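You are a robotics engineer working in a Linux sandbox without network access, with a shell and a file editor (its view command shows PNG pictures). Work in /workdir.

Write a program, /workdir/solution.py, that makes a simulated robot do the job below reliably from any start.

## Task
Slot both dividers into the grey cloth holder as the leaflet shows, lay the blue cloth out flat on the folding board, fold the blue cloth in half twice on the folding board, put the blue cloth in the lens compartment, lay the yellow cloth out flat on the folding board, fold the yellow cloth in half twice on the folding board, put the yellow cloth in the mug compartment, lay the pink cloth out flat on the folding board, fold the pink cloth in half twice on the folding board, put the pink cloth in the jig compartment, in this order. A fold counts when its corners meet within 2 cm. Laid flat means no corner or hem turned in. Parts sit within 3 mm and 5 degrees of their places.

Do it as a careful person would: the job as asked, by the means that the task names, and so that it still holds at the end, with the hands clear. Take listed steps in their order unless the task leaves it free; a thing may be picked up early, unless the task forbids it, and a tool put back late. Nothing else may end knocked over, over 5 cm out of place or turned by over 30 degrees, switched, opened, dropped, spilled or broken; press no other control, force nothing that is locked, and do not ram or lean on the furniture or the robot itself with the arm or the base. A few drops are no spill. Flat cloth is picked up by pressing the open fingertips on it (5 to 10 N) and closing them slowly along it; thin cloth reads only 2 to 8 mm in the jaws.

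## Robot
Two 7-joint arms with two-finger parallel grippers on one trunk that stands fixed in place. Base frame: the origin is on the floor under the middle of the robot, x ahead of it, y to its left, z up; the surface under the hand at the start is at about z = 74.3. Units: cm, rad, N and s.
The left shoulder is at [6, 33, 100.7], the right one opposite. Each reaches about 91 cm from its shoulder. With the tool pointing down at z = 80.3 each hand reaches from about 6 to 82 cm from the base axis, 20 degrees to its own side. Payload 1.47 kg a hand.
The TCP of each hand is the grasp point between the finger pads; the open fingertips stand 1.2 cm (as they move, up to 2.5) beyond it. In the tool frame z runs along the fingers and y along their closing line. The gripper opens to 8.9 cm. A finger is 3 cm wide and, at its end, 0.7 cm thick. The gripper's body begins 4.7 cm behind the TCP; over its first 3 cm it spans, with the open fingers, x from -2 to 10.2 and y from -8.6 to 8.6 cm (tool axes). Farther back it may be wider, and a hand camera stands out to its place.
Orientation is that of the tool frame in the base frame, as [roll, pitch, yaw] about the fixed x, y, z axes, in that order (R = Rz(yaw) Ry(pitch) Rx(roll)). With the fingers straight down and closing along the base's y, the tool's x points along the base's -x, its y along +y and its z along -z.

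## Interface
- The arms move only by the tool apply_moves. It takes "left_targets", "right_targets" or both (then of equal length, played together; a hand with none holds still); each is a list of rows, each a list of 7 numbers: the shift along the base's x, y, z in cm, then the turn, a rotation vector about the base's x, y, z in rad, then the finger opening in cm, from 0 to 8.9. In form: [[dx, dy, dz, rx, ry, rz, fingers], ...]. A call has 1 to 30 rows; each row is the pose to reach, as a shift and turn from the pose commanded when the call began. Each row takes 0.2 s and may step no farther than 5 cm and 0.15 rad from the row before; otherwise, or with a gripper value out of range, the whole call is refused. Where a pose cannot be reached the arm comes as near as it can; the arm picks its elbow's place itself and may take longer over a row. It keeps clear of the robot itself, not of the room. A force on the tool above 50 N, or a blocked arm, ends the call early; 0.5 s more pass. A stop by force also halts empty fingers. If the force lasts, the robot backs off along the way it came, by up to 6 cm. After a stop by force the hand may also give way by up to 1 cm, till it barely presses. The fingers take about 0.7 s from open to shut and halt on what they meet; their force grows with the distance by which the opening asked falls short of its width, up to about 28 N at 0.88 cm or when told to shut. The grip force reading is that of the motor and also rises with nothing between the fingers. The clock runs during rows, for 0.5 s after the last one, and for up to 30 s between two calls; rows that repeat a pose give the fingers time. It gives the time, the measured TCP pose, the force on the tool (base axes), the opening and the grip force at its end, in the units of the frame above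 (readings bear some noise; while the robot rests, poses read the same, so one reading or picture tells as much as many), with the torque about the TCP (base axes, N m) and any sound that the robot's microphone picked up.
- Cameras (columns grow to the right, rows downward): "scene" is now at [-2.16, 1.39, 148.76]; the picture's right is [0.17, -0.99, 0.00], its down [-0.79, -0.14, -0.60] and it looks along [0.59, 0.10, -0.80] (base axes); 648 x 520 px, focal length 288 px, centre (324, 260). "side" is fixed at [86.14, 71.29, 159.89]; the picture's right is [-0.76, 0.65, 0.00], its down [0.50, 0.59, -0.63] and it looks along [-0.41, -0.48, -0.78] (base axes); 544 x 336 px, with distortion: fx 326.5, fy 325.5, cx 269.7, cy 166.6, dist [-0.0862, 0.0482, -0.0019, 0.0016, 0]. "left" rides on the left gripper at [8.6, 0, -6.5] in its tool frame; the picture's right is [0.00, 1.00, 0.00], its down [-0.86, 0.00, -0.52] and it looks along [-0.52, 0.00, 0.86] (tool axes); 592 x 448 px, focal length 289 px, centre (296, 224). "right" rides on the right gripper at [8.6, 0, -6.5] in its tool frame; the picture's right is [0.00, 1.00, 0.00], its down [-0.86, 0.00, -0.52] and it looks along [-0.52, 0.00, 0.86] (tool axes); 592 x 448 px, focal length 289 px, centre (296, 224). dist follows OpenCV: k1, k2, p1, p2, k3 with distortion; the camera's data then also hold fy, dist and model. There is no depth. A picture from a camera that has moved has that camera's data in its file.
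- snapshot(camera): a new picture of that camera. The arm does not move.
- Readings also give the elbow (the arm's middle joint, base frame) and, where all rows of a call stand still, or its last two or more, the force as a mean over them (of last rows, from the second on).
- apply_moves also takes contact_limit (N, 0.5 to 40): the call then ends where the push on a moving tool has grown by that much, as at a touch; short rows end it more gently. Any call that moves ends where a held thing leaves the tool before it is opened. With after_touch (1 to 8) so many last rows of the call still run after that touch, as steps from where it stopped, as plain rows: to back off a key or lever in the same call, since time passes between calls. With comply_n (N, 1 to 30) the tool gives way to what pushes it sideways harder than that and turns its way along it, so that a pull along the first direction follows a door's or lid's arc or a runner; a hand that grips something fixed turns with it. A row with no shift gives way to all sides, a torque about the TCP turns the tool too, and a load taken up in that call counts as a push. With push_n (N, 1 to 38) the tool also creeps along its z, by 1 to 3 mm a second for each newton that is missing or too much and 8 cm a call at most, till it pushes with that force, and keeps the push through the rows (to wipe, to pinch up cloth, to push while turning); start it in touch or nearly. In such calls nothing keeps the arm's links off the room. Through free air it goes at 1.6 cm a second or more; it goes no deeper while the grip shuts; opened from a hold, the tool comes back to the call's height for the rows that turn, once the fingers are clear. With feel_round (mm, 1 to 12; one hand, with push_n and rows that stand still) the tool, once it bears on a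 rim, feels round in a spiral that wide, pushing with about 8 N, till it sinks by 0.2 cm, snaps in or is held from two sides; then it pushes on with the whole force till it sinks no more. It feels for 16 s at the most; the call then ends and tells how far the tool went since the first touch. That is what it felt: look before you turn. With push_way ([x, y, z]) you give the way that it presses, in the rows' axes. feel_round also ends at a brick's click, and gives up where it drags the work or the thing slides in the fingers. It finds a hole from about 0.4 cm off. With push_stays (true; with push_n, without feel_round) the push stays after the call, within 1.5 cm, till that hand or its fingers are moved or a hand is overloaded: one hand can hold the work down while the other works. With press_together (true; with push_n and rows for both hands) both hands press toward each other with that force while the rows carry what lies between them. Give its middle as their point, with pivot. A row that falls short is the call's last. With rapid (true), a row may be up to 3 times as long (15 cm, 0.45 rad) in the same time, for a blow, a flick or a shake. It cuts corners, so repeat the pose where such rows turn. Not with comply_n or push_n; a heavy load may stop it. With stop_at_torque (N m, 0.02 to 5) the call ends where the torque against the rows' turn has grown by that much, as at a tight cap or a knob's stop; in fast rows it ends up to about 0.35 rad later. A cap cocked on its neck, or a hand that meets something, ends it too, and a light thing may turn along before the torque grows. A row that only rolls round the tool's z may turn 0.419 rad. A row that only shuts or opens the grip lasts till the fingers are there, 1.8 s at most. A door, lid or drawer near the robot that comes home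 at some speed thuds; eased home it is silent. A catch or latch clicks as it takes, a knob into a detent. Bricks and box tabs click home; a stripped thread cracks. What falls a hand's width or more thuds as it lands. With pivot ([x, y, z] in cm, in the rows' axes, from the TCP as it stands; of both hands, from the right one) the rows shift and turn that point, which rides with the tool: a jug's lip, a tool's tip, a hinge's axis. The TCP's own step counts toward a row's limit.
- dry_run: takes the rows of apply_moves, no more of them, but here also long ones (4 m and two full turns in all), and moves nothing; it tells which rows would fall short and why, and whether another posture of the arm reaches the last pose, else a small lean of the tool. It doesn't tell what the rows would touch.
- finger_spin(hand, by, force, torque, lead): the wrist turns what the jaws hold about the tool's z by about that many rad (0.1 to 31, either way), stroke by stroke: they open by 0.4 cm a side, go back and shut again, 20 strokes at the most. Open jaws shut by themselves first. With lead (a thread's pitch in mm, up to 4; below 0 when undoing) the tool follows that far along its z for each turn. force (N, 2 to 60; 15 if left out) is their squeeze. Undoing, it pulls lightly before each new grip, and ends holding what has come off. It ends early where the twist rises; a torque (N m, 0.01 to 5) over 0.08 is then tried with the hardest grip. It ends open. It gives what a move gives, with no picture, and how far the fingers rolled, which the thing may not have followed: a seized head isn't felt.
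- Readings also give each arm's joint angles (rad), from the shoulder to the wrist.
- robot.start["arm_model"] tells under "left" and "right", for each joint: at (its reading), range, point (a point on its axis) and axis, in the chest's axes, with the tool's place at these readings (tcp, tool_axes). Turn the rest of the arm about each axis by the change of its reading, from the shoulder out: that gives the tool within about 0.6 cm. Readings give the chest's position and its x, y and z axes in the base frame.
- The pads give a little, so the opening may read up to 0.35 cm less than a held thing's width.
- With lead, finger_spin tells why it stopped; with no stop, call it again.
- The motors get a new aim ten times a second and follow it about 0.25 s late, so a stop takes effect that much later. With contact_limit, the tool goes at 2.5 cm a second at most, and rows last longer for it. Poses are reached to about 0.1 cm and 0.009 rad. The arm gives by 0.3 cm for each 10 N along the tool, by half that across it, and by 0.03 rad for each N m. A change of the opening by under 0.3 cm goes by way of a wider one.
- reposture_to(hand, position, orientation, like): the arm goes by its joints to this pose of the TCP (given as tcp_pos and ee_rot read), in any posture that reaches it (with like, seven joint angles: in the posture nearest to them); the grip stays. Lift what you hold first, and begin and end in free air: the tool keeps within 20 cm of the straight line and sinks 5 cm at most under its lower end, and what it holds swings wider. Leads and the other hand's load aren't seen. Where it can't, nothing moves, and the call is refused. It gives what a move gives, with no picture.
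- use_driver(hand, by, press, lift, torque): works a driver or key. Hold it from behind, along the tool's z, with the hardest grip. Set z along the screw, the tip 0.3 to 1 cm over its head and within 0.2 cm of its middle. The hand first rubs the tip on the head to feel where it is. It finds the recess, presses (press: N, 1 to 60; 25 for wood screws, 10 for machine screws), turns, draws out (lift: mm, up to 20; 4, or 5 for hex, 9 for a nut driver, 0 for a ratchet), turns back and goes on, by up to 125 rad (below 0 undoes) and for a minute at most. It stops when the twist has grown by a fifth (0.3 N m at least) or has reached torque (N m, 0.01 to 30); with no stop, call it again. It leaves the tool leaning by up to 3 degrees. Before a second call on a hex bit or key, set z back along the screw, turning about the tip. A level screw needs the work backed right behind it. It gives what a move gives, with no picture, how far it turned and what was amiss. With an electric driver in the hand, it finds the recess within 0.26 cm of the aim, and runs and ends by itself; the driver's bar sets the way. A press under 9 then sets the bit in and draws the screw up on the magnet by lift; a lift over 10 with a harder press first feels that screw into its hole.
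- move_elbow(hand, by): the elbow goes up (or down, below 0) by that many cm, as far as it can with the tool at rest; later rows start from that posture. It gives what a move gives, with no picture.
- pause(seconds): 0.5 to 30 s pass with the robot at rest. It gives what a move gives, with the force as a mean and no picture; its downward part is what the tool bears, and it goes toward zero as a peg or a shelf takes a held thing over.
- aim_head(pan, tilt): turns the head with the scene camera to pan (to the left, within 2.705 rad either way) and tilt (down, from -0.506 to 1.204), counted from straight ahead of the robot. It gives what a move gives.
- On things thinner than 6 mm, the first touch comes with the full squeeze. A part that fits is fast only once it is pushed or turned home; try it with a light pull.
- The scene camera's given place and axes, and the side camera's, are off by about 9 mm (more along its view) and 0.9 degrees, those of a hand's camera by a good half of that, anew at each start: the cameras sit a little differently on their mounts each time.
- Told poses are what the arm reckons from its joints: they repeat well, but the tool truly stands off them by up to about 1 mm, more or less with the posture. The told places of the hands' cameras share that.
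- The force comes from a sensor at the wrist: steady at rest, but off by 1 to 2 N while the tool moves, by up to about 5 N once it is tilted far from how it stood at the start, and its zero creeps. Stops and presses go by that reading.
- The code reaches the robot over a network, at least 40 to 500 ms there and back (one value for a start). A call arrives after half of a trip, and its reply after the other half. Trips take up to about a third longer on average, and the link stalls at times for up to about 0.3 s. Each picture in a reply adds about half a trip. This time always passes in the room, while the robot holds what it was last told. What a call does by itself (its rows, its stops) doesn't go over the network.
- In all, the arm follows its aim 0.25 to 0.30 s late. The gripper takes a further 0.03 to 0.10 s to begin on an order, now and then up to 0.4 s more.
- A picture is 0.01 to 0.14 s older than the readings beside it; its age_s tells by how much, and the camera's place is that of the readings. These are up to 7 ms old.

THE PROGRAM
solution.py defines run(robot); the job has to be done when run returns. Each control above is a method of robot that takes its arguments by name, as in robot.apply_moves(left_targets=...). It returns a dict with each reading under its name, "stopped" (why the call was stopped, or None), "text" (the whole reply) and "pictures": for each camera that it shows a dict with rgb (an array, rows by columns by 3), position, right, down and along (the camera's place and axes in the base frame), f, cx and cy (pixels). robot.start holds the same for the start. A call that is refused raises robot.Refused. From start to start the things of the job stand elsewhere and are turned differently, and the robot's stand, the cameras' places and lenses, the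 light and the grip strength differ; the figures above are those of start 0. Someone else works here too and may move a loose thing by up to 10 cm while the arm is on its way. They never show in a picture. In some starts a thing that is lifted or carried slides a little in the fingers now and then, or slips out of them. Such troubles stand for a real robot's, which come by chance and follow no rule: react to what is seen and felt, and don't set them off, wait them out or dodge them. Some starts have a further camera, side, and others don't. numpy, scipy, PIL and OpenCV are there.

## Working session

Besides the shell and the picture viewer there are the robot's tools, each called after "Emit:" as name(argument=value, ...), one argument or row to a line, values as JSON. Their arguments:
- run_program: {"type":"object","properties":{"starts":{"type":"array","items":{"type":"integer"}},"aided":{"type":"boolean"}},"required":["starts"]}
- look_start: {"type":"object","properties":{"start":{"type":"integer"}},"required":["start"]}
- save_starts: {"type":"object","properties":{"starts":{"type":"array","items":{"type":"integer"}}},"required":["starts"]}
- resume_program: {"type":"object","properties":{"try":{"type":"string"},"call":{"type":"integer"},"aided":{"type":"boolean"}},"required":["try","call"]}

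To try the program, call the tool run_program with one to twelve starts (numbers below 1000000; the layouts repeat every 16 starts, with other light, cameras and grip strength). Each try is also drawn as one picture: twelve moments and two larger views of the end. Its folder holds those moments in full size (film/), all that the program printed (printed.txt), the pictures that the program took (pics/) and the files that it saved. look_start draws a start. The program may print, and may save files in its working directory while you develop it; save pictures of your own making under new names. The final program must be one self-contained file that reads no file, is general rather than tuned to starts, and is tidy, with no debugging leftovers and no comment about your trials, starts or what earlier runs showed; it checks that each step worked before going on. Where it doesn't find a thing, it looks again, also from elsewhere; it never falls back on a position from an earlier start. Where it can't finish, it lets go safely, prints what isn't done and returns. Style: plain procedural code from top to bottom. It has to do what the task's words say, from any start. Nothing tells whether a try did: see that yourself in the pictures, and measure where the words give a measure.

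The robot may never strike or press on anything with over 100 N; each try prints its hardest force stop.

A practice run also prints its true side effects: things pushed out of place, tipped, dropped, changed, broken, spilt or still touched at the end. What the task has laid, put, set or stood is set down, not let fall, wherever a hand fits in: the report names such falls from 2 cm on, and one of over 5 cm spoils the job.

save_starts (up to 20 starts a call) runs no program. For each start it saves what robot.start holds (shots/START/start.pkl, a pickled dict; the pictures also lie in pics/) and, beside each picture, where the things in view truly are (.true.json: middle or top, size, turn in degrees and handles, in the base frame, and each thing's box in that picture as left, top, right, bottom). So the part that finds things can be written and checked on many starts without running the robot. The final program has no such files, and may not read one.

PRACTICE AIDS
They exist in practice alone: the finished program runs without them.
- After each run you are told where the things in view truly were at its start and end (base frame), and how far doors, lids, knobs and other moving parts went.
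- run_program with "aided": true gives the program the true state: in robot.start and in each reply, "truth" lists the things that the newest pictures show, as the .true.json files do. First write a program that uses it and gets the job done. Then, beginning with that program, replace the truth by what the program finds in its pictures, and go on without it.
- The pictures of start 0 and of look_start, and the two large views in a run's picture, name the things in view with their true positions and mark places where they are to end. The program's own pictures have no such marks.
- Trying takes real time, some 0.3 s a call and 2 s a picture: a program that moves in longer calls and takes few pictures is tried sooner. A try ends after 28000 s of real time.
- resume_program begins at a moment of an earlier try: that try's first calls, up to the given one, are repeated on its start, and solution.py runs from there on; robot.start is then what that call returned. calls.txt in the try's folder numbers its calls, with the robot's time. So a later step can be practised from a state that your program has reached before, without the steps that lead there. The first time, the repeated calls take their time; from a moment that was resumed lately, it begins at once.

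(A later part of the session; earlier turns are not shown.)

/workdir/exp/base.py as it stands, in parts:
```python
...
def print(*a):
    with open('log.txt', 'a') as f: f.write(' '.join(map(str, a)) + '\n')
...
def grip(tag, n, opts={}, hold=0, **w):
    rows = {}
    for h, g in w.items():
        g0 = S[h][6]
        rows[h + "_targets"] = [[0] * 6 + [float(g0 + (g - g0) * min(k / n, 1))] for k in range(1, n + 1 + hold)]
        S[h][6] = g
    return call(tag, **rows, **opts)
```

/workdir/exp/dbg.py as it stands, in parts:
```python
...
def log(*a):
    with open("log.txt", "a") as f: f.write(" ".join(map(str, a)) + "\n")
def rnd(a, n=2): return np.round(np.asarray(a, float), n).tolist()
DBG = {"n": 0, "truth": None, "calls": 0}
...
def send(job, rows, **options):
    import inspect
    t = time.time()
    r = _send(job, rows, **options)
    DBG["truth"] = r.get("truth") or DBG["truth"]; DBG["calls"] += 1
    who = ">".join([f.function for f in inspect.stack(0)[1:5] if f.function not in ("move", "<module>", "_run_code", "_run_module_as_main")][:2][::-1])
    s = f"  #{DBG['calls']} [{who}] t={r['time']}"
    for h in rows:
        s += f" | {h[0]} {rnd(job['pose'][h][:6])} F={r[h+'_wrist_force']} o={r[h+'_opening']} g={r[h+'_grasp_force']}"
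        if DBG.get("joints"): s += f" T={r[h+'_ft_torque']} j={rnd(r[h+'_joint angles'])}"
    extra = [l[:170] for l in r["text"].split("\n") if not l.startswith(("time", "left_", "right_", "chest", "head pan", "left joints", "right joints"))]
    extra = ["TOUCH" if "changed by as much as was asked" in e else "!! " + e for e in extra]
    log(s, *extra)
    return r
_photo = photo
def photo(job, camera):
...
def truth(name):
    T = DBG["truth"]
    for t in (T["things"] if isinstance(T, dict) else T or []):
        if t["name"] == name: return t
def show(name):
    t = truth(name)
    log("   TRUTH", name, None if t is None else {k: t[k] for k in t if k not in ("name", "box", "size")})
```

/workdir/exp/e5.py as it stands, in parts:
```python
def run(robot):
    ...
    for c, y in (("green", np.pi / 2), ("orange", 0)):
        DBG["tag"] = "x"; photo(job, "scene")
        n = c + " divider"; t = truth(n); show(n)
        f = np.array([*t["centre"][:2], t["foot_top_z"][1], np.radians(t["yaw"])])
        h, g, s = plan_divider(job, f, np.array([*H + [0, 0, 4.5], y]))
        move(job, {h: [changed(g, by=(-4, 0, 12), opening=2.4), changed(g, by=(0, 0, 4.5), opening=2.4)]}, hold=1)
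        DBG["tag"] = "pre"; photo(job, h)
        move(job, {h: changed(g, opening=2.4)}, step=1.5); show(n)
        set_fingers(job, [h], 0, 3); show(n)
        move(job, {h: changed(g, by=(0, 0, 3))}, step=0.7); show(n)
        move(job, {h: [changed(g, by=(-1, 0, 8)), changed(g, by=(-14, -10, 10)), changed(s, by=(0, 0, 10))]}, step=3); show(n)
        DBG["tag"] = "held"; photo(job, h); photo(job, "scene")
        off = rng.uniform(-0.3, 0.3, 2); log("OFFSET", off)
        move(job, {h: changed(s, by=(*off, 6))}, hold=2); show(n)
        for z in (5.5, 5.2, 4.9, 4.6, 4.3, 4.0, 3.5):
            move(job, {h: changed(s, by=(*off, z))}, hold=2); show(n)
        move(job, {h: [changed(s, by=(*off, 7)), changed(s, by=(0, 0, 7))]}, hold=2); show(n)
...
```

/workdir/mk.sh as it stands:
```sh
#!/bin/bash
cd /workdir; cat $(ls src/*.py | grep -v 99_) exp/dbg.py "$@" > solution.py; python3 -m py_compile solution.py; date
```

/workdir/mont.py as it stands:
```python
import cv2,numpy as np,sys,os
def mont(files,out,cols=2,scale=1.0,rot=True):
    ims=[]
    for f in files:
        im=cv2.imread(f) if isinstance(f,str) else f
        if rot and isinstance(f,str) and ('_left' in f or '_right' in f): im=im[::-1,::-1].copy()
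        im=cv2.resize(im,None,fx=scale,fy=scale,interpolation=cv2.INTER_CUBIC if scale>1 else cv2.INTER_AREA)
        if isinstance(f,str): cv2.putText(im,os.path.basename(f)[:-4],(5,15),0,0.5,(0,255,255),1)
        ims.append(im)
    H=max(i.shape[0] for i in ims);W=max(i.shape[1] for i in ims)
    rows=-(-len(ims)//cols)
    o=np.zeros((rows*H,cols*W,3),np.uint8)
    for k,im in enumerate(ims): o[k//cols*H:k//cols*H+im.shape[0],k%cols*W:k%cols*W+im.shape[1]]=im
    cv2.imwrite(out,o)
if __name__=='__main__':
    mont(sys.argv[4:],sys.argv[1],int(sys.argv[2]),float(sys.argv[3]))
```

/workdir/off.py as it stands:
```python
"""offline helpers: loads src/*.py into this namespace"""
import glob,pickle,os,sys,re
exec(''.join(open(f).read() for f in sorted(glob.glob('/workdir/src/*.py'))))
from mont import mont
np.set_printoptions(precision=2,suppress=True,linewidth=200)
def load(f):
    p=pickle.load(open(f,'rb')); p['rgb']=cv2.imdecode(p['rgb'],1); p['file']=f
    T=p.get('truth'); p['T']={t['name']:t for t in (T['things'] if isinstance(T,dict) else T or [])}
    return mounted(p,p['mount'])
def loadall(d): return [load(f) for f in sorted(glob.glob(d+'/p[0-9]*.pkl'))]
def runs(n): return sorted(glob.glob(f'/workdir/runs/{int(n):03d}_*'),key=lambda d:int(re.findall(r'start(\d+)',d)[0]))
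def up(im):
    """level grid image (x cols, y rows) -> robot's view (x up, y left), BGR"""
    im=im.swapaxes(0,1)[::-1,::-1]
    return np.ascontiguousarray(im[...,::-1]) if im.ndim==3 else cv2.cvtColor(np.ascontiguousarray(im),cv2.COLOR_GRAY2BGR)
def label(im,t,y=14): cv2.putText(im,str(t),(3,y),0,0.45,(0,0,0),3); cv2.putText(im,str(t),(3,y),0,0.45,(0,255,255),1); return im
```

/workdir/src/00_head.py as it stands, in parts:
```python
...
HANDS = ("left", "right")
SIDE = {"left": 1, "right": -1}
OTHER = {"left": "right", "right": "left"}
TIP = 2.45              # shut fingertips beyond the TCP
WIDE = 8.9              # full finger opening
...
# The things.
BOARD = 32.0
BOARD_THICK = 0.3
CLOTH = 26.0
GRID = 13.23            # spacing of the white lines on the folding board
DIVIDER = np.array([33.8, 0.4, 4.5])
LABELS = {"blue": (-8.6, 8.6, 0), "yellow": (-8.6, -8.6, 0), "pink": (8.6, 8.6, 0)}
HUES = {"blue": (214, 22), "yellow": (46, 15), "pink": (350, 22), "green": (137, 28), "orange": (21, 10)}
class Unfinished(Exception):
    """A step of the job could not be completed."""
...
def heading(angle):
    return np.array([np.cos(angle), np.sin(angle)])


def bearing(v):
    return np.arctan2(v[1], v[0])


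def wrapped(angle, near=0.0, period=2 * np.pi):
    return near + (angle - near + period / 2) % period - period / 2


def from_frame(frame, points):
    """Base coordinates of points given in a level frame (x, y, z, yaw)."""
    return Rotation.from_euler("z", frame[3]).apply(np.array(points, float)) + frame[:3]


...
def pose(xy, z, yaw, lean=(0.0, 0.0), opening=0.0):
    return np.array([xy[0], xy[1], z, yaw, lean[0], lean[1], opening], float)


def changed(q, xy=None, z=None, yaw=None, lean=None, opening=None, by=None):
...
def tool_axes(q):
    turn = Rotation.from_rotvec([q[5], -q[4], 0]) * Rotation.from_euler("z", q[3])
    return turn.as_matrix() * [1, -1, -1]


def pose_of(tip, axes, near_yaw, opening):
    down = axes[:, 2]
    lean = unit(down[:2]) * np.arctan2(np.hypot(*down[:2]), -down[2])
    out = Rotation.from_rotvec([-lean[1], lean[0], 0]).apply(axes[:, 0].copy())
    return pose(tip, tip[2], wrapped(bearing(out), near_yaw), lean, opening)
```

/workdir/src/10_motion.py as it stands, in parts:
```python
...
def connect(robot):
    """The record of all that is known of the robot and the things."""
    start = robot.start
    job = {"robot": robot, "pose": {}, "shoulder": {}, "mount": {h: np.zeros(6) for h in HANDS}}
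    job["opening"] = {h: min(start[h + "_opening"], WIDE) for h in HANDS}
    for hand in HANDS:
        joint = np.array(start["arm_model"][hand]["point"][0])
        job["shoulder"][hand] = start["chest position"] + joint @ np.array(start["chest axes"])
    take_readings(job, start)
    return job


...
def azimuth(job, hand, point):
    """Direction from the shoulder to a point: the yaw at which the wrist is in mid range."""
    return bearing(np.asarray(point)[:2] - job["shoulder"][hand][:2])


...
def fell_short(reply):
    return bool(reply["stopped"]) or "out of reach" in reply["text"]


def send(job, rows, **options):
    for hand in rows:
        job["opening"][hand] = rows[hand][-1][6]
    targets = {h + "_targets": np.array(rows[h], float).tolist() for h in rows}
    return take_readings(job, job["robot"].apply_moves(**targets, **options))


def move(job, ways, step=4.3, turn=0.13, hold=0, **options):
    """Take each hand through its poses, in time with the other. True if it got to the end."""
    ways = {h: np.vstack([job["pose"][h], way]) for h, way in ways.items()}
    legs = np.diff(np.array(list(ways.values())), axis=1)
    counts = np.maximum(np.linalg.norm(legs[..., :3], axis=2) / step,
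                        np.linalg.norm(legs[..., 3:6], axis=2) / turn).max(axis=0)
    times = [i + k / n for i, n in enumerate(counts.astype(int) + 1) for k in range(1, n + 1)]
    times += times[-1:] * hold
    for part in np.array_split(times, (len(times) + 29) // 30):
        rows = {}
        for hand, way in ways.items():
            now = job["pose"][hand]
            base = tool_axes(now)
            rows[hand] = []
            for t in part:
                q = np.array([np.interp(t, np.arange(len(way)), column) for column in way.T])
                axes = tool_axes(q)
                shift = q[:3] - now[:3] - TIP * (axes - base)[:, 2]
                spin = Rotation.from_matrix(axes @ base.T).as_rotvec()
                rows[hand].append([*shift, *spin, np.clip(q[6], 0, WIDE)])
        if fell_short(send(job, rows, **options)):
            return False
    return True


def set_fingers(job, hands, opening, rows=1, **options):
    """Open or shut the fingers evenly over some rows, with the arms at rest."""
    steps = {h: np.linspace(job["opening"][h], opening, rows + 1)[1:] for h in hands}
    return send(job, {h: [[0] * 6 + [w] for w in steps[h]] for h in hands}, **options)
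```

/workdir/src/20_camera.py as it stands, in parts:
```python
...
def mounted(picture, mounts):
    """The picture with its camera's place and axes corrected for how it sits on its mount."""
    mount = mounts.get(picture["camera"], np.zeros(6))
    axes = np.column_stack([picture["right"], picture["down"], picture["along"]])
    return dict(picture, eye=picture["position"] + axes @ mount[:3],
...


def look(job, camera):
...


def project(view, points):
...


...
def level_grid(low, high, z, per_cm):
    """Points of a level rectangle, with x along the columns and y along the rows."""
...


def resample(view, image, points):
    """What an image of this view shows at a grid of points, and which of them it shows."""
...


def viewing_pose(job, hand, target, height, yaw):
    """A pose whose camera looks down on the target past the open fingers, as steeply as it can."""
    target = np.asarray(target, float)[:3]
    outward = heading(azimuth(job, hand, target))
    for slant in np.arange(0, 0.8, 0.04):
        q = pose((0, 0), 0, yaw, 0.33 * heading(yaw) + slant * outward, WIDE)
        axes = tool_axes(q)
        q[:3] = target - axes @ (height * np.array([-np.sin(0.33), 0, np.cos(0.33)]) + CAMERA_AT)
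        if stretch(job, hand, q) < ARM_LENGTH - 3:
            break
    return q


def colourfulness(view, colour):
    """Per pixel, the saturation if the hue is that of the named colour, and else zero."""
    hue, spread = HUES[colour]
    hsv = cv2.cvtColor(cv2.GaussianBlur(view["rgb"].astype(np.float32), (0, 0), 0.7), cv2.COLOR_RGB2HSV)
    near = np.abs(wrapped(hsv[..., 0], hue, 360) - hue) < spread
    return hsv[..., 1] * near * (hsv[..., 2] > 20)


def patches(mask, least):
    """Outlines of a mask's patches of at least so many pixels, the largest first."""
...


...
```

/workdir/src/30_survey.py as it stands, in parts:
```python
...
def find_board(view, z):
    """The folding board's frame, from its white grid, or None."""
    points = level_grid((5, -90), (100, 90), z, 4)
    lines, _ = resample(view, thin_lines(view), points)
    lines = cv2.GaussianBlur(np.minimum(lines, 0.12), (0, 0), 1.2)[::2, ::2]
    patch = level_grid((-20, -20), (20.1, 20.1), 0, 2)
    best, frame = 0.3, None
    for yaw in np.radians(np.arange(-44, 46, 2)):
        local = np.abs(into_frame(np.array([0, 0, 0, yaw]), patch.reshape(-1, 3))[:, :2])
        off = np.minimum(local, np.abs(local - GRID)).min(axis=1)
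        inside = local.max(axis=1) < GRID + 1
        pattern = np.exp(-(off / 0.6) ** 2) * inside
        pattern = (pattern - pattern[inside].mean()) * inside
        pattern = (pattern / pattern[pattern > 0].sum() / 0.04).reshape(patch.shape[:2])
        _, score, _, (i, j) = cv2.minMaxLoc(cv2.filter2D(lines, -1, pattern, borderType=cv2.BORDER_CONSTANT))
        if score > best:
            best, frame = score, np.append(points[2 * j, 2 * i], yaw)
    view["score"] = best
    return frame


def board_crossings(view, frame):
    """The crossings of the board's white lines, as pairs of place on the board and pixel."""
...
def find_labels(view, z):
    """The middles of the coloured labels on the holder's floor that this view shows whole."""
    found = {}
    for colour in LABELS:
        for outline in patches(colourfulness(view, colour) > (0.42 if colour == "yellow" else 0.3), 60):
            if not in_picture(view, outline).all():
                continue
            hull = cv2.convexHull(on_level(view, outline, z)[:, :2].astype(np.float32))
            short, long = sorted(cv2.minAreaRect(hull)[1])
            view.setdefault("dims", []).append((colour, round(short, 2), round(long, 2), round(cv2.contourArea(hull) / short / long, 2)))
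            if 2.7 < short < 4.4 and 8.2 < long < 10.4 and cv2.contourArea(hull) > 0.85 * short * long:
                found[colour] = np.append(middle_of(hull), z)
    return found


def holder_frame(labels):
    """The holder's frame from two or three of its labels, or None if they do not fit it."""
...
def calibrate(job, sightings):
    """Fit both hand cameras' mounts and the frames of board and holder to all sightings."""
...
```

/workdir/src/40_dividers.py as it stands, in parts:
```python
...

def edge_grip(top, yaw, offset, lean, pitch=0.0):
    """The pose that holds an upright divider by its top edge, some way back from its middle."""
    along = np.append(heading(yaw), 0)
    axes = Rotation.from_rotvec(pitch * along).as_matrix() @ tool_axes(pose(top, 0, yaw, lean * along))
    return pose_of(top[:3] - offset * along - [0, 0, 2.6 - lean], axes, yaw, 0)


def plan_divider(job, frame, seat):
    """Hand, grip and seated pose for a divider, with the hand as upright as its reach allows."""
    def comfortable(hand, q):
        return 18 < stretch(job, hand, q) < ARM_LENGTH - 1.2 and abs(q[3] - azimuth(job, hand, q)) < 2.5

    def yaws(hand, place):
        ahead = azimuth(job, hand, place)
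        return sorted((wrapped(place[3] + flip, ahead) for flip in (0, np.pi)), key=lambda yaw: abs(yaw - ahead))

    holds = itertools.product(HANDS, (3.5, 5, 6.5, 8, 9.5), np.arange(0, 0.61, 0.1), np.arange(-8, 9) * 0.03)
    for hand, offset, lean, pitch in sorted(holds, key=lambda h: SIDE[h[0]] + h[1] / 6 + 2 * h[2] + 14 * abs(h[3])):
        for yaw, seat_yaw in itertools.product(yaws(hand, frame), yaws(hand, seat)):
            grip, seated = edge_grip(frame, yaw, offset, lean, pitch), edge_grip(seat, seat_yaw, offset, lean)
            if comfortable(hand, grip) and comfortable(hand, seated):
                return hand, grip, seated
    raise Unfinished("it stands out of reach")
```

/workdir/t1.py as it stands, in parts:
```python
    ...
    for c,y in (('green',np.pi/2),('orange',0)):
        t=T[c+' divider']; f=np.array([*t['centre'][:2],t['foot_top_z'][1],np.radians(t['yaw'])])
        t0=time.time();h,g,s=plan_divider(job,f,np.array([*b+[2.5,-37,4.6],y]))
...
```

```bash
cd /workdir; cat > t2.py <<'E'
from off import *
import ast
for d in runs(10):
    L=open(d+'/log.txt').read().split('\n'); b=np.array(load(d+'/p001.pkl')['T']['folding board']['top']); H=b+[2.5,-37,0.1]
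    tr=lambda l: ast.literal_eval(l[l.index('{'):])
    k=0
    for i,l in enumerate(L):
        if l.startswith('OFFSET'):
            prev=[x for x in L[:i] if 'TRUTH' in x]; t=tr(prev[-1])
            g=[x for x in L[:i] if 'set_fingers' in x][-1]
            nxt=[tr(x) for x in L[i:] if 'TRUTH' in x]; c=[x for x in L[i:] if 'F=' in x]
            a=np.array(nxt[4]['centre'][:2])-H[:2]; a=a[::-1] if k==0 else a
            f=lambda l:' '.join(re.findall(r'[FT]=\[.*?\]',l)).replace(',','')
            print(d[-2:],'GO'[k],re.search(r'g=\S+',g)[0],f(g),'|',np.array(t['centre'])-H-[0,0,12.25],round(np.diff(t['foot_top_z'])[0]-4.5,1),'| len,lat',a,f(c[7]),round(np.diff(nxt[7]['foot_top_z'])[0]-4.5,1)); k+=1
E
python3 t2.py
```

```text
16 G g=25.5 F=[-0.1 -0.2 0.3] T=[-0.01 -0.04 0.01] | [ 0.   -0.1  -0.05] 0.2 | len,lat [-0.2  0.2] F=[0.0 0.1 3.0] T=[-0.43 -0.08 0.1] 2.7
16 O g=26.0 F=[-0.6 0.2 0.0] T=[-0.02 -0.06 -0.01] | [-0.1   0.1  -0.05] 0.0 | len,lat [ 0.  -0.1] F=[-0.2 3.7 1.0] T=[0.2 0.08 -0.05] 0.1
17 G g=25.9 F=[0.2 0.1 0.3] T=[-0.05 0.02 0.01] | [ 0.    0.   -0.05] 0.1 | len,lat [-0.1  0. ] F=[-0.6 3.3 0.5] T=[-0.15 0.01 -0.09] 0.1
17 O g=26.1 F=[-2.1 0.1 -0.5] T=[0.03 -0.22 -0.13] | [-0.1   0.1  -0.05] 0.3 | len,lat [ 0.1 -0.3] F=[-0.9 5.2 4.4] T=[0.12 -0.6 -0.33] 1.5
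18 G g=23.9 F=[0.6 0.0 0.2] T=[-0.01 0.04 -0.02] | [0.   0.   0.05] 0.1 | len,lat [-0.1  0. ] F=[0.1 0.4 1.5] T=[-0.42 0.05 -0.03] 1.8
18 O g=23.8 F=[0.4 0.1 0.0] T=[-0.03 -0.01 0.02] | [-0.1   0.1  -0.05] 0.0 | len,lat [0.2 0. ] F=[-0.4 0.0 1.4] T=[-0.01 -0.41 -0.01] 1.7
19 G g=25.6 F=[-0.3 0.0 0.2] T=[0.01 -0.03 -0.01] | [-0.1   0.1  -0.05] 0.1 | len,lat [0.2 0. ] F=[0.0 -1.0 2.2] T=[0.54 -0.01 -0.01] 1.8
19 O g=25.9 F=[-0.3 0.3 0.4] T=[-0.02 -0.05 -0.03] | [0.2  0.1  0.05] 0.0 | len,lat [0.1 0.1] F=[-4.0 -3.7 10.8] T=[-0.08 -0.35 0.19] 3.5
21 G g=18.9 F=[-0.2 -0.1 0.3] T=[-0.12 0.01 -0.02] | [ 0.    0.   -0.05] 0.1 | len,lat [ 0.2 -0.2] F=[4.1 -1.2 3.5] T=[0.28 -0.09 0.24] 2.4
21 O g=19.2 F=[0.0 0.4 0.1] T=[-0.05 0.0 0.03] | [0.   0.   0.05] 0.1 | len,lat [0.1 0.1] F=[-2.0 -0.1 1.3] T=[-0.04 -0.35 0.14] 1.8
22 G g=25.8 F=[-1.6 0.2 0.1] T=[-0.02 0.04 0.03] | [ 0.1  -0.2   0.05] 0.0 | len,lat [-0.1  0. ] F=[-2.7 0.3 -0.2] T=[0.1 0.12 0.04] 0.4
22 O g=25.8 F=[-0.4 0.0 -0.2] T=[0.02 -0.02 0.0] | [ 0.1   0.   -0.15] 0.2 | len,lat [ 0.1 -0.3] F=[-5.9 6.1 17.8] T=[0.05 -0.3 -0.5] 5.3
23 G g=22.2 F=[-0.1 -0.4 -0.1] T=[0.08 0.02 0.0] | [ 0.   -0.1  -0.05] 0.1 | len,lat [0.1 0.1] F=[0.2 -1.0 1.8] T=[0.33 0.02 -0.02] 2.5
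23 O g=21.6 F=[-0.7 -0.3 -0.3] T=[0.03 -0.02 0.06] | [ 0.1  -0.1   0.05] 0.2 | len,lat [ 0.2 -0.1] F=[0.6 0.0 1.2] T=[0.04 -0.43 0.03] 1.5
26 G g=23.8 F=[1.2 -0.2 0.4] T=[-0.03 -0.02 -0.04] | [-0.1  -0.1  -0.25] 1.0 | len,lat [-0.1 -0.2] F=[1.8 0.4 2.9] T=[0.42 -0.04 0.28] 3.1
26 O g=24.0 F=[0.4 -0.1 -0.3] T=[0.08 0.05 0.0] | [-0.1   0.   -0.05] 0.0 | len,lat [-0.2  0. ] F=[4.8 0.3 0.3] T=[0.03 0.08 0.0] 0.1
29 G g=25.9 F=[0.2 0.4 0.2] T=[-0.16 0.05 0.0] | [0.   0.   0.05] 0.1 | len,lat [-0.1  0.1] F=[0.1 -0.5 1.2] T=[-0.39 0.0 0.03] 1.5
29 O g=26.2 F=[0.0 0.1 -0.2] T=[-0.06 0.01 -0.01] | [0.   0.   0.05] 0.0 | len,lat [ 0.  -0.2] F=[2.9 1.5 5.3] T=[0.04 0.35 0.38] 2.2
30 G g=25.9 F=[-0.4 0.3 0.7] T=[-0.13 -0.03 -0.02] | [ 0.    0.   -0.05] 0.3 | len,lat [ 0.1 -0.1] F=[-0.2 -0.5 2.2] T=[0.44 -0.02 -0.02] 1.7
30 O g=25.4 F=[-0.3 -0.5 0.8] T=[-0.07 -0.02 -0.05] | [ 0.1  -0.1   0.05] 0.2 | len,lat [ 0.2 -0.3] F=[-0.7 6.1 3.1] T=[0.17 -0.43 -0.35] 1.7
31 G g=24.3 F=[-0.3 0.2 -0.1] T=[0.0 -0.03 0.01] | [ 0.   -0.2   0.45] 5.7 | len,lat [-0.1  0.1] F=[-0.2 0.3 -0.7] T=[0.0 0.04 0.03] 5.8
31 O g=23.9 F=[-5.6 -1.1 0.9] T=[0.04 0.17 -0.05] | [ 0.1  -0.1   0.15] 0.1 | len,lat [0. 0.] F=[-0.4 -0.3 -0.8] T=[0.01 0.0 0.04] 0.1
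47 G g=26.7 F=[-0.1 0.0 0.1] T=[0.02 -0.01 0.0] | [ 0.   -0.2   0.45] 5.3 | len,lat [0.  0.1] F=[-0.4 0.1 -0.3] T=[0.02 -0.03 0.05] 5.3
47 O g=25.6 F=[-5.1 -1.3 1.3] T=[0.03 0.24 -0.11] | [ 0.    0.1  -0.35] 1.4 | len,lat [-0.4  0.3] F=[-31.2 -2.3 19.7] T=[-0.08 0.35 -0.06] 1.5
```

```bash
cd /workdir
python3 - <<'E'
s=open('src/00_head.py').read()
s=s.replace("BOARD = 32.0\n","WORK_LEVEL = 74.3       # rough height of the work surface, till it has been touched\nBOARD = 32.0\n")
s=s.replace("DIVIDER = np.array([33.8, 0.4, 4.5])\n","DIVIDER_LENGTH = 33.8\nDIVIDER_THICK = 0.4\nDIVIDER_HEIGHT = 4.5\nSLOTS = {\"green\": np.pi / 2, \"orange\": 0.0}     # in the leaflet's order, as yaw in the holder\n")
open('src/00_head.py','w').write(s)

s=open('src/10_motion.py').read()
s=s.replace('''    job = {"robot": robot, "pose": {}, "shoulder": {}, "mount": {h: np.zeros(6) for h in HANDS}}''','''    job = {"robot": robot, "pose": {}, "aim": {}, "shoulder": {}, "mount": {}}''')
s=s.replace('''    for hand in rows:
        job["opening"][hand] = rows[hand][-1][6]
''','''    for hand in rows:
        job["opening"][hand] = rows[hand][-1][6]
        job["aim"].pop(hand, None)
''')
a=s.index("def move(");b=s.index("def set_fingers")
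s=s[:a]+'''def row_between(start, end):
    first, last = tool_axes(start), tool_axes(end)
    shift = end[:3] - start[:3] - TIP * (last - first)[:, 2]
    return [*shift, *Rotation.from_matrix(last @ first.T).as_rotvec(), np.clip(end[6], 0, WIDE)]


def commanded(job, hand):
    """The pose that the hand was last told to take, as far as that is known."""
    return job["aim"].get(hand, job["pose"][hand])


def move(job, ways, step=4.3, turn=0.13, hold=0, **options):
    """Take each hand through its poses, in time with the other. True if it got to the end."""
    ways = {h: np.vstack([commanded(job, h), way]) for h, way in ways.items()}
    legs = np.diff(np.array(list(ways.values())), axis=1)
    counts = np.maximum(np.linalg.norm(legs[..., :3], axis=2) / step,
                        np.linalg.norm(legs[..., 3:6], axis=2) / turn).max(axis=0)
    times = [i + k / n for i, n in enumerate(counts.astype(int) + 1) for k in range(1, n + 1)]
    times += times[-1:] * hold
    for part in np.array_split(times, (len(times) + 29) // 30):
        poses = {h: np.transpose([np.interp(part, range(len(way)), c) for c in way.T]) for h, way in ways.items()}
        rows = {h: [row_between(commanded(job, h), q) for q in poses[h]] for h in ways}
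        if fell_short(send(job, rows, **options)):
            return False
        for hand in ways:
            lag = job["pose"][hand] - poses[hand][-1]
            if np.abs(lag[:3]).max() < 0.25 and np.abs(lag[3:6]).max() < 0.025:
                job["aim"][hand] = poses[hand][-1] + 0.4 * lag
    return True


'''+s[b:]
s+='''def force_on(job, hand):
    return np.array(job["reply"][hand + "_wrist_force"])


def touch_down(job, hand, lowest, force=3.0, step=0.25):
    """Lower the hand till it meets something. The fingertips' height then, or None."""
    if move(job, {hand: changed(commanded(job, hand), z=lowest)}, step=step, contact_limit=force):
        return None
    return job["pose"][hand][2]


def rise(job, hands, z, **options):
    move(job, {h: changed(commanded(job, h), z=max(z, job["pose"][h][2])) for h in hands}, **options)


'''
open('src/10_motion.py','w').write(s)

s=open('src/20_camera.py').read()
s=s.replace("def viewing_pose(job, hand, target, height, yaw):","def viewing_pose(job, hand, target, height, yaw, slant):")
s=s.replace('''    for slant in np.arange(0, 0.8, 0.04):
        q = pose((0, 0), 0, yaw, 0.33 * heading(yaw) + slant * outward, WIDE)''','''    for more in np.arange(0, 0.8, 0.04):
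        q = pose((0, 0), 0, yaw, 0.33 * heading(yaw) + slant + more * outward, WIDE)''')
s=s.replace('''def colourfulness(''','''def look_at(job, hand, target, height=34.0, yaw=None, slant=(0.0, 0.0)):
    ahead = azimuth(job, hand, target)
    yaw = ahead if yaw is None else wrapped(yaw, ahead)
    move(job, {hand: viewing_pose(job, hand, target, height, yaw, slant)}, hold=2)
    return look(job, hand)


def colourfulness(''')
open('src/20_camera.py','w').write(s)

s=open('src/30_survey.py').read()
s=s.replace('''    view["score"] = best\n''','').replace("best, frame = 0.3, None","best, frame = 0.7, None")
import re
s=re.sub(r'            view.setdefault\("dims".*\n','',s)
s=s.replace("2.7 < short < 4.4 and 8.2 < long < 10.4","abs(short - 4) < 0.9 and abs(long - 10) < 1")
s+='''def parked(job, hand):
    """A pose that leaves the board to the other hand and in view of the head."""
    place = from_frame(job["board"], [-3, 36 * SIDE[hand], 30])
    return pose(place, place[2], azimuth(job, hand, place), opening=WIDE)


def park(job, hands=HANDS):
    ways = {h: parked(job, h) for h in hands}
    ways = {h: q for h, q in ways.items() if np.linalg.norm((q - job["pose"][h])[:3]) > 2}
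    if ways:
        move(job, ways)


def head_search(job, finder):
    """What the finder makes of the head's picture, turning the head if need be, or None."""
    found = finder(look(job, "scene"))
    if found is None:
        first = job["reply"]["head pan, tilt"]
        for pan in (0.45, -0.45, 0.9, -0.9):
            job["robot"].aim_head(pan=first[0] + pan, tilt=first[1])
            found = finder(look(job, "scene"))
            if found is not None:
                break
        job["robot"].aim_head(pan=first[0], tilt=first[1])
    return found


def hand_search(job, finder, places):
    """What the finder makes of a close look at one of these places, or None."""
    for place in places:
        hand = min(HANDS, key=lambda h: np.linalg.norm(parked(job, h)[:3] - place))
        park(job, [OTHER[hand]])
        found = finder(look_at(job, hand, place, 46))
        if found is not None:
            return found
    return None


def locate_board(job):
    def finder(view):
        return find_board(view, WORK_LEVEL)

    for _ in range(3):
        job["board"] = head_search(job, finder)
        if job["board"] is not None:
            return
        move(job, {h: changed(job["pose"][h], by=(0, 15 * SIDE[h], 0)) for h in HANDS})
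    raise Unfinished("the folding board is not to be seen")


def locate_holder(job):
    def finder(view):
        return holder_frame(find_labels(view, job["board"][2]))

    job["holder"] = head_search(job, finder)
    if job["holder"] is None:
        job["holder"] = hand_search(job, finder, from_frame(job["board"], [[0, y, 0] for y in (-35, -50, 35)]))
    if job["holder"] is None:
        raise Unfinished("the cloth holder is not to be seen")


def survey(job):
    """Find board and holder, feel the board's height and calibrate the hand cameras on them."""
    locate_board(job)
    park(job)
    locate_holder(job)
    sightings = []
    job["level"] = {}
    for hand in HANDS:
        ahead = azimuth(job, hand, job["board"])
        for swing in (-1.4, 0, 1.4):
            view = look_at(job, hand, job["board"], 38, ahead + swing, -0.2 * heading(ahead + 1.3 * swing))
            seen = find_board(view, job["board"][2])
            if seen is not None and np.linalg.norm(seen - job["board"]) < 7:
                job["board"] = seen
                sightings.append((view, "board", board_crossings(view, seen)))
        move(job, {hand: pose(job["board"], job["board"][2] + 3, ahead + 0.7)})
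        touch_down(job, hand, job["board"][2] - 3, step=0.45)
        job["level"][hand] = job["pose"][hand][2]
        rise(job, [hand], job["level"][hand] + 15)
        park(job, [hand])
    ahead = azimuth(job, "right", job["holder"])
    for swing in (-1.4, 0, 1.4):
        view = look_at(job, "right", job["holder"], 34, ahead + swing, -0.25 * heading(ahead + 1.3 * swing))
        labels = find_labels(view, job["holder"][2])
        sightings.append((view, "holder", [(LABELS[c], project(view, labels[c])) for c in labels]))
    job["board"][2] = np.mean(list(job["level"].values()))
    job["table"] = job["board"][2] - BOARD_THICK
    if calibrate(job, [s for s in sightings if s[2]]) > 2:
        raise Unfinished("the views of board and holder do not agree")


'''
open('src/30_survey.py','w').write(s)

s=open('src/40_dividers.py').read()
s=s.replace('''def edge_grip(''','''def find_divider(view, colour, z, slack):
    """The middle and yaw of a divider's top edge, if it is seen whole near this height, or None."""
    points = level_grid(view["eye"][:2] - (40, 95), view["eye"][:2] + 95, z, 3)
    strength = colourfulness(view, colour) / (0.55 if colour == "orange" else 0.3)
    for outline in patches(resample(view, strength, points)[0] > 1, 100):
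        rough = points[outline[:, 1], outline[:, 0], :2]
        short, long = sorted(cv2.minAreaRect(rough.astype(np.float32))[1])
        if short > 8 or abs(long - DIVIDER_LENGTH) > slack + 3:
            continue
        fine = level_grid(rough.min(axis=0) - 1, rough.max(axis=0) + 1, z, 20)
        outline = patches(resample(view, strength, fine)[0] > 1, 0)[0]
        edge = fine[outline[:, 1], outline[:, 0], :2] - view["eye"][:2]
        along = np.linalg.svd(edge - edge.mean(axis=0), full_matrices=False)[2][0]
        away = np.array([-along[1], along[0]])
        away *= np.sign(edge.mean(axis=0) @ away)
        u, v = edge @ along, edge @ away
        far = (v > v.mean()) & (np.abs(u - u.mean()) < 13)
        for limit in (0.6, 0.3, 0.15):
            line = np.polyfit(u[far], v[far], 1)
            far = np.abs(np.polyval(line, u) - v) < limit
        ends = u[np.abs(np.polyval(line, u) - v) < 0.6]
        if far.sum() < 400 or abs(np.ptp(ends) - DIVIDER_LENGTH) > slack:
            continue
        mid = (ends.min() + ends.max()) / 2
        middle = view["eye"][:2] + mid * along + (np.polyval(line, mid) - DIVIDER_THICK / 2) * away
        view["length"] = np.ptp(ends)
        return np.array([*middle, z, bearing(along + line[0] * away)])
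    return None


def divider_view(job, hand, frame):
    """A close look at a divider, from a little before its face."""
    facing = wrapped(frame[3] + np.pi / 2, azimuth(job, hand, frame), np.pi)
    return look_at(job, hand, frame[:3] - np.append(6 * heading(facing), 0), 30, facing, 0.1 * heading(facing))


def edge_grip(''')
s=s.replace('''        for yaw, seat_yaw in itertools.product(yaws(hand, frame), yaws(hand, seat)):
''','''        pairs = itertools.product(yaws(hand, frame), yaws(hand, seat))
        for yaw, seat_yaw in sorted(pairs, key=lambda pair: round(abs(pair[0] - pair[1]) / 1.5)):
''')
s+='''def holds_divider(job, hand):
    return abs(job["reply"][hand + "_opening"] - DIVIDER_THICK) < 0.25


def dipped(q, seat, tilt, depth):
    """A seated pose, raised and tipped so that the divider's near end is this deep under the rim."""
    along = np.append(heading(q[3]), 0)
    corner = seat[:3] - DIVIDER_LENGTH / 2 * along - [0, 0, DIVIDER_HEIGHT]
    turn = Rotation.from_rotvec(tilt * np.cross(along, [0, 0, 1]))
    tip = corner + turn.apply(q[:3] - corner) + [0, 0, DIVIDER_HEIGHT - depth]
    return pose_of(tip, turn.as_matrix() @ tool_axes(q), q[3], 0)


def fetch_divider(job, hand, grip, seated, seat):
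    """Pick the divider up and bring it over its slots. True if it is still held there."""
    ready = changed(grip, opening=2.4)
    move(job, {hand: [changed(ready, by=(*-4 * heading(azimuth(job, hand, grip)), 11)), changed(ready, by=(0, 0, 4))]})
    if not move(job, {hand: ready}, step=1, contact_limit=6):
        return False
    set_fingers(job, [hand], 0, 3)
    if not holds_divider(job, hand):
        return False
    move(job, {hand: changed(grip, by=(0, 0, 2.5))}, step=0.8)
    along = heading(seated[3])
    offset, lean = (seat - seated[:4])[:2] @ along, seated[4:6] @ along
    over = [edge_grip(seat + [0, 0, 6.5, 0], yaw, offset, lean) for yaw in np.linspace(grip[3], seated[3], 6)]
    move(job, {hand: [changed(grip, z=over[0][2]), *over]}, step=3.5)
    return holds_divider(job, hand)


def insert_divider(job, hand, seated, seat):
    """Dip the near end into its slot, keep it against the wall and lower the far end into the other."""
    back = -np.append(heading(seated[3]), 0)
    first = changed(dipped(seated, seat, 0.11, 1.1), by=-0.35 * back)
    move(job, {hand: [changed(first, by=(0, 0, 2.2)), first]}, step=0.7, hold=1)
    if move(job, {hand: changed(first, by=1.3 * back)}, step=0.06, contact_limit=3):
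        return False
    shift = (job["pose"][hand] - first)[:3] @ back - 0.35
    level = changed(dipped(seated, seat, 0, 1.3), by=(shift + 0.12) * back)
    move(job, {hand: level}, step=0.2, turn=0.012, push_n=3, push_way=back.tolist())
    level = changed(job["pose"][hand], by=-0.06 * back)
    move(job, {hand: changed(level, z=seated[2] - 0.3)}, step=0.3, comply_n=1.5, contact_limit=12)
    return holds_divider(job, hand) and job["pose"][hand][2] < seated[2] + 0.9


'''
open('src/40_dividers.py','w').write(s)
E
cat > t1.py <<'E'
from off import *
import json,time
for f in sorted(glob.glob('shots/*/start.pkl'))[::4]:
    s=pickle.load(open(f,'rb')); T={t['name']:t for t in json.load(open(f[:-9]+'pics/000_scene.true.json'))['things']}
    v=mounted(dict(s['pictures']['scene'],camera='scene'),{}); r=find_divider(v,'green',78.8,3)
    print(f.split('/')[1],None if r is None else (r[:2]-T['green divider']['centre'][:2],round(v['length'],1)),end='; ')
print()
for d in runs(9):
    v=load(d+'/p001.pkl'); r=find_divider(v,'green',78.8,3); print(None if r is None else (r[:2]-v['T']['green divider']['centre'][:2],round(v['length'],1)),end='; ')
print(s.keys())
E
python3 t1.py | sed 's/np.float64//g;s/array//g'
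cat > exp/e6.py <<'E'
def run(robot):
    job = connect(robot); DBG["truth"] = robot.start["truth"]; DBG["joints"] = 1
    b = np.array(truth("folding board")["top"]); H = b + [2.5, -37, 0.1]
    survey(job)
    log("SURVEY", rnd((job["board"] - [*b, 0]) * [1, 1, 1, 17]), rnd((job["holder"] - [*H, 0]) * [1, 1, 1, 17]), job["level"])
    for c, y in SLOTS.items():
        park(job)
        DBG["tag"] = c; v = look(job, "scene"); n = c + " divider"; t = truth(n); show(n)
        ft = np.array([*t["centre"][:2], t["foot_top_z"][1], np.radians(t["yaw"])])
        f = find_divider(v, c, job["table"] + 4.8, 3); log("ROUGH", f)
        v = divider_view(job, "right", ft if f is None else f)
        f = find_divider(v, c, job["table"] + 4.8, 1.5); log("FINE", None if f is None else rnd(f - ft), v.get("length"))
        f = ft if f is None else f
        seat = job["holder"] + [0, 0, 4.5, y]; seat[2] = job["level"]["right"] + 4.6
        h, g, s = plan_divider(job, f, seat)
        log("FETCH", fetch_divider(job, h, g, s, seat)); show(n)
        DBG["show"] = n
        log("INSERT", insert_divider(job, h, s, seat))
        DBG["show"] = None
        set_fingers(job, [h], 2.4)
        rise(job, [h], 90); show(n)
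        v = divider_view(job, "right", seat)
        f = find_divider(v, c, seat[2], 1.5); log("CHECK", None if f is None else rnd(f - seat), v.get("length"))
E
python3 - <<'E'
s=open('/workdir/exp/dbg.py').read()
s=s.replace("    log(s, *extra)\n","    log(s, *extra)\n    if DBG.get('show'): show(DBG['show'])\n")
open('/workdir/exp/dbg.py','w').write(s)
E
./mk.sh exp/e6.py
```

```text
0 (([-2.07,  1.64]), (30.9)); 12 None; 16 (([-2.59, -1.1 ]), (31.5)); 2 (([ 0.39, -1.23]), (32.7)); 23 (([-2.86, -0.93]), (32.7)); 27 None; 30 None; 34 (([1.49, 1.24]), (33.2)); 38 (([0.66, 0.41]), (31.9)); 41 (([ 0.4, -0.1]), (33.2)); 45 (([-3.39,  0.09]), (32.7)); 49 None; 6 None; 77 (([-1.56,  0.3 ]), (32.1)); 
(([-2.06,  0.79]), (32.8)); None; (([ 0.4 , -1.17]), (32.4)); (([-1.59, -2.63]), (33.1)); (([-0.36, -0.83]), (32.7)); (([-2.77, -0.45]), (32.6)); (([-1.75, -1.31]), (31.9)); None; (([-0.93,  1.11]), (32.8)); (([-2.48,  2.88]), (32.4)); (([0.6 , 1.83]), (32.5)); (([-0.1 ,  1.06]), (33.2)); dict_keys(['stopped', 'text', 'time', 'left_tcp_pos', 'left_ee_rot', 'left_wrist_force', 'left_ft_torque', 'left_opening', 'left_grasp_force', 'left_joint angles', 'left_elbow', 'right_tcp_pos', 'right_ee_rot', 'right_wrist_force', 'right_ft_torque', 'right_opening', 'right_grasp_force', 'right_joint angles', 'right_elbow', 'chest position', 'chest axes', 'head pan, tilt', 'pictures', 'arm_model'])
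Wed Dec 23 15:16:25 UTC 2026
```

```bash
cd /workdir && cat > t1.py <<'E'
from off import *
ims=[]
for d in [runs(9)[i] for i in (0,1,7,11)]:
    v=load(d+'/p001.pkl'); c=project(v,v['T']['green divider']['centre']).astype(int)
    sl=(slice(c[1]-25,c[1]+20),slice(c[0]-75,c[0]+75))
    m=np.dstack([0*v['rgb'][...,0],colourfulness(v,'green')*500,colourfulness(v,'orange')*280]).clip(0,255).astype(np.uint8)
    ims+=[np.ascontiguousarray(v['rgb'][sl][...,::-1]),m[sl].copy()]
    print(np.percentile(colourfulness(v,'green')[sl],[88,92,96,99]),np.percentile(colourfulness(v,'orange')[sl],[92,96,99]))
mont(ims,'view/a.png',2,4)
E
python3 t1.py
```

```text
[0.3  0.46 0.51 0.54] [0.54 0.77 0.81]
[0.   0.37 0.49 0.51] [0.7  0.83 0.85]
[0.   0.34 0.46 0.51] [0.47 0.73 0.8 ]
[0.42 0.48 0.5  0.52] [0.79 0.83 0.86]
```

View /workdir/view/a.png

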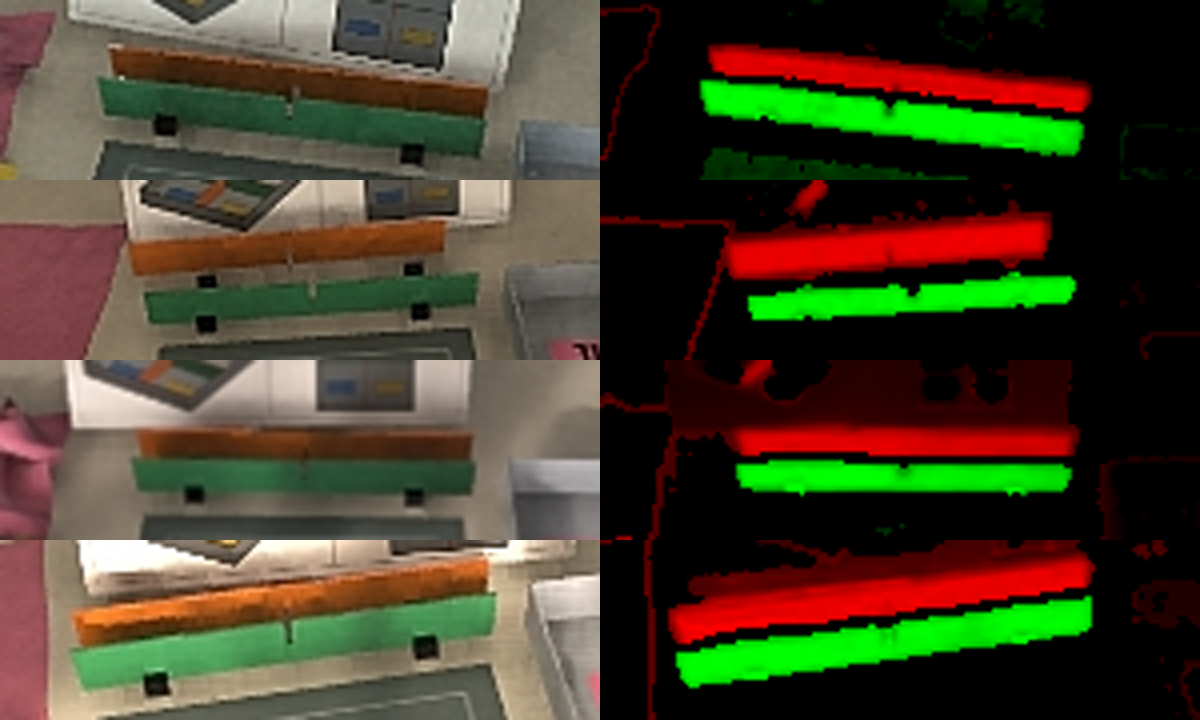

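```bash
cd /workdir && sed -i 's/ends = u\[np.abs(np.polyval(line, u) - v) < 0.6\]/ends = u[np.abs(np.polyval(line, u) - v) < 0.4 * slack]/' src/40_dividers.py && sed -i 's/4.8, 3)/4.8, 4.5)/' exp/e6.py && cat > t1.py <<'E'
from off import *
for d in runs(9):
    v=load(d+'/p001.pkl'); print([None if find_divider(v,c,78.8,4.5) is None else round(float(v['length']),1) for c in SLOTS],end='; ')
E
python3 t1.py; ./mk.sh exp/e6.py
```

```text
[32.8, 32.9]; [None, 32.2]; [32.6, None]; [33.1, 33.3]; [32.7, 32.9]; [32.6, 32.9]; [32.0, 31.3]; [None, None]; [33.0, 33.1]; [32.4, 32.4]; [32.6, None]; [33.2, 34.0]; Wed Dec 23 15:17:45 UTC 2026
```

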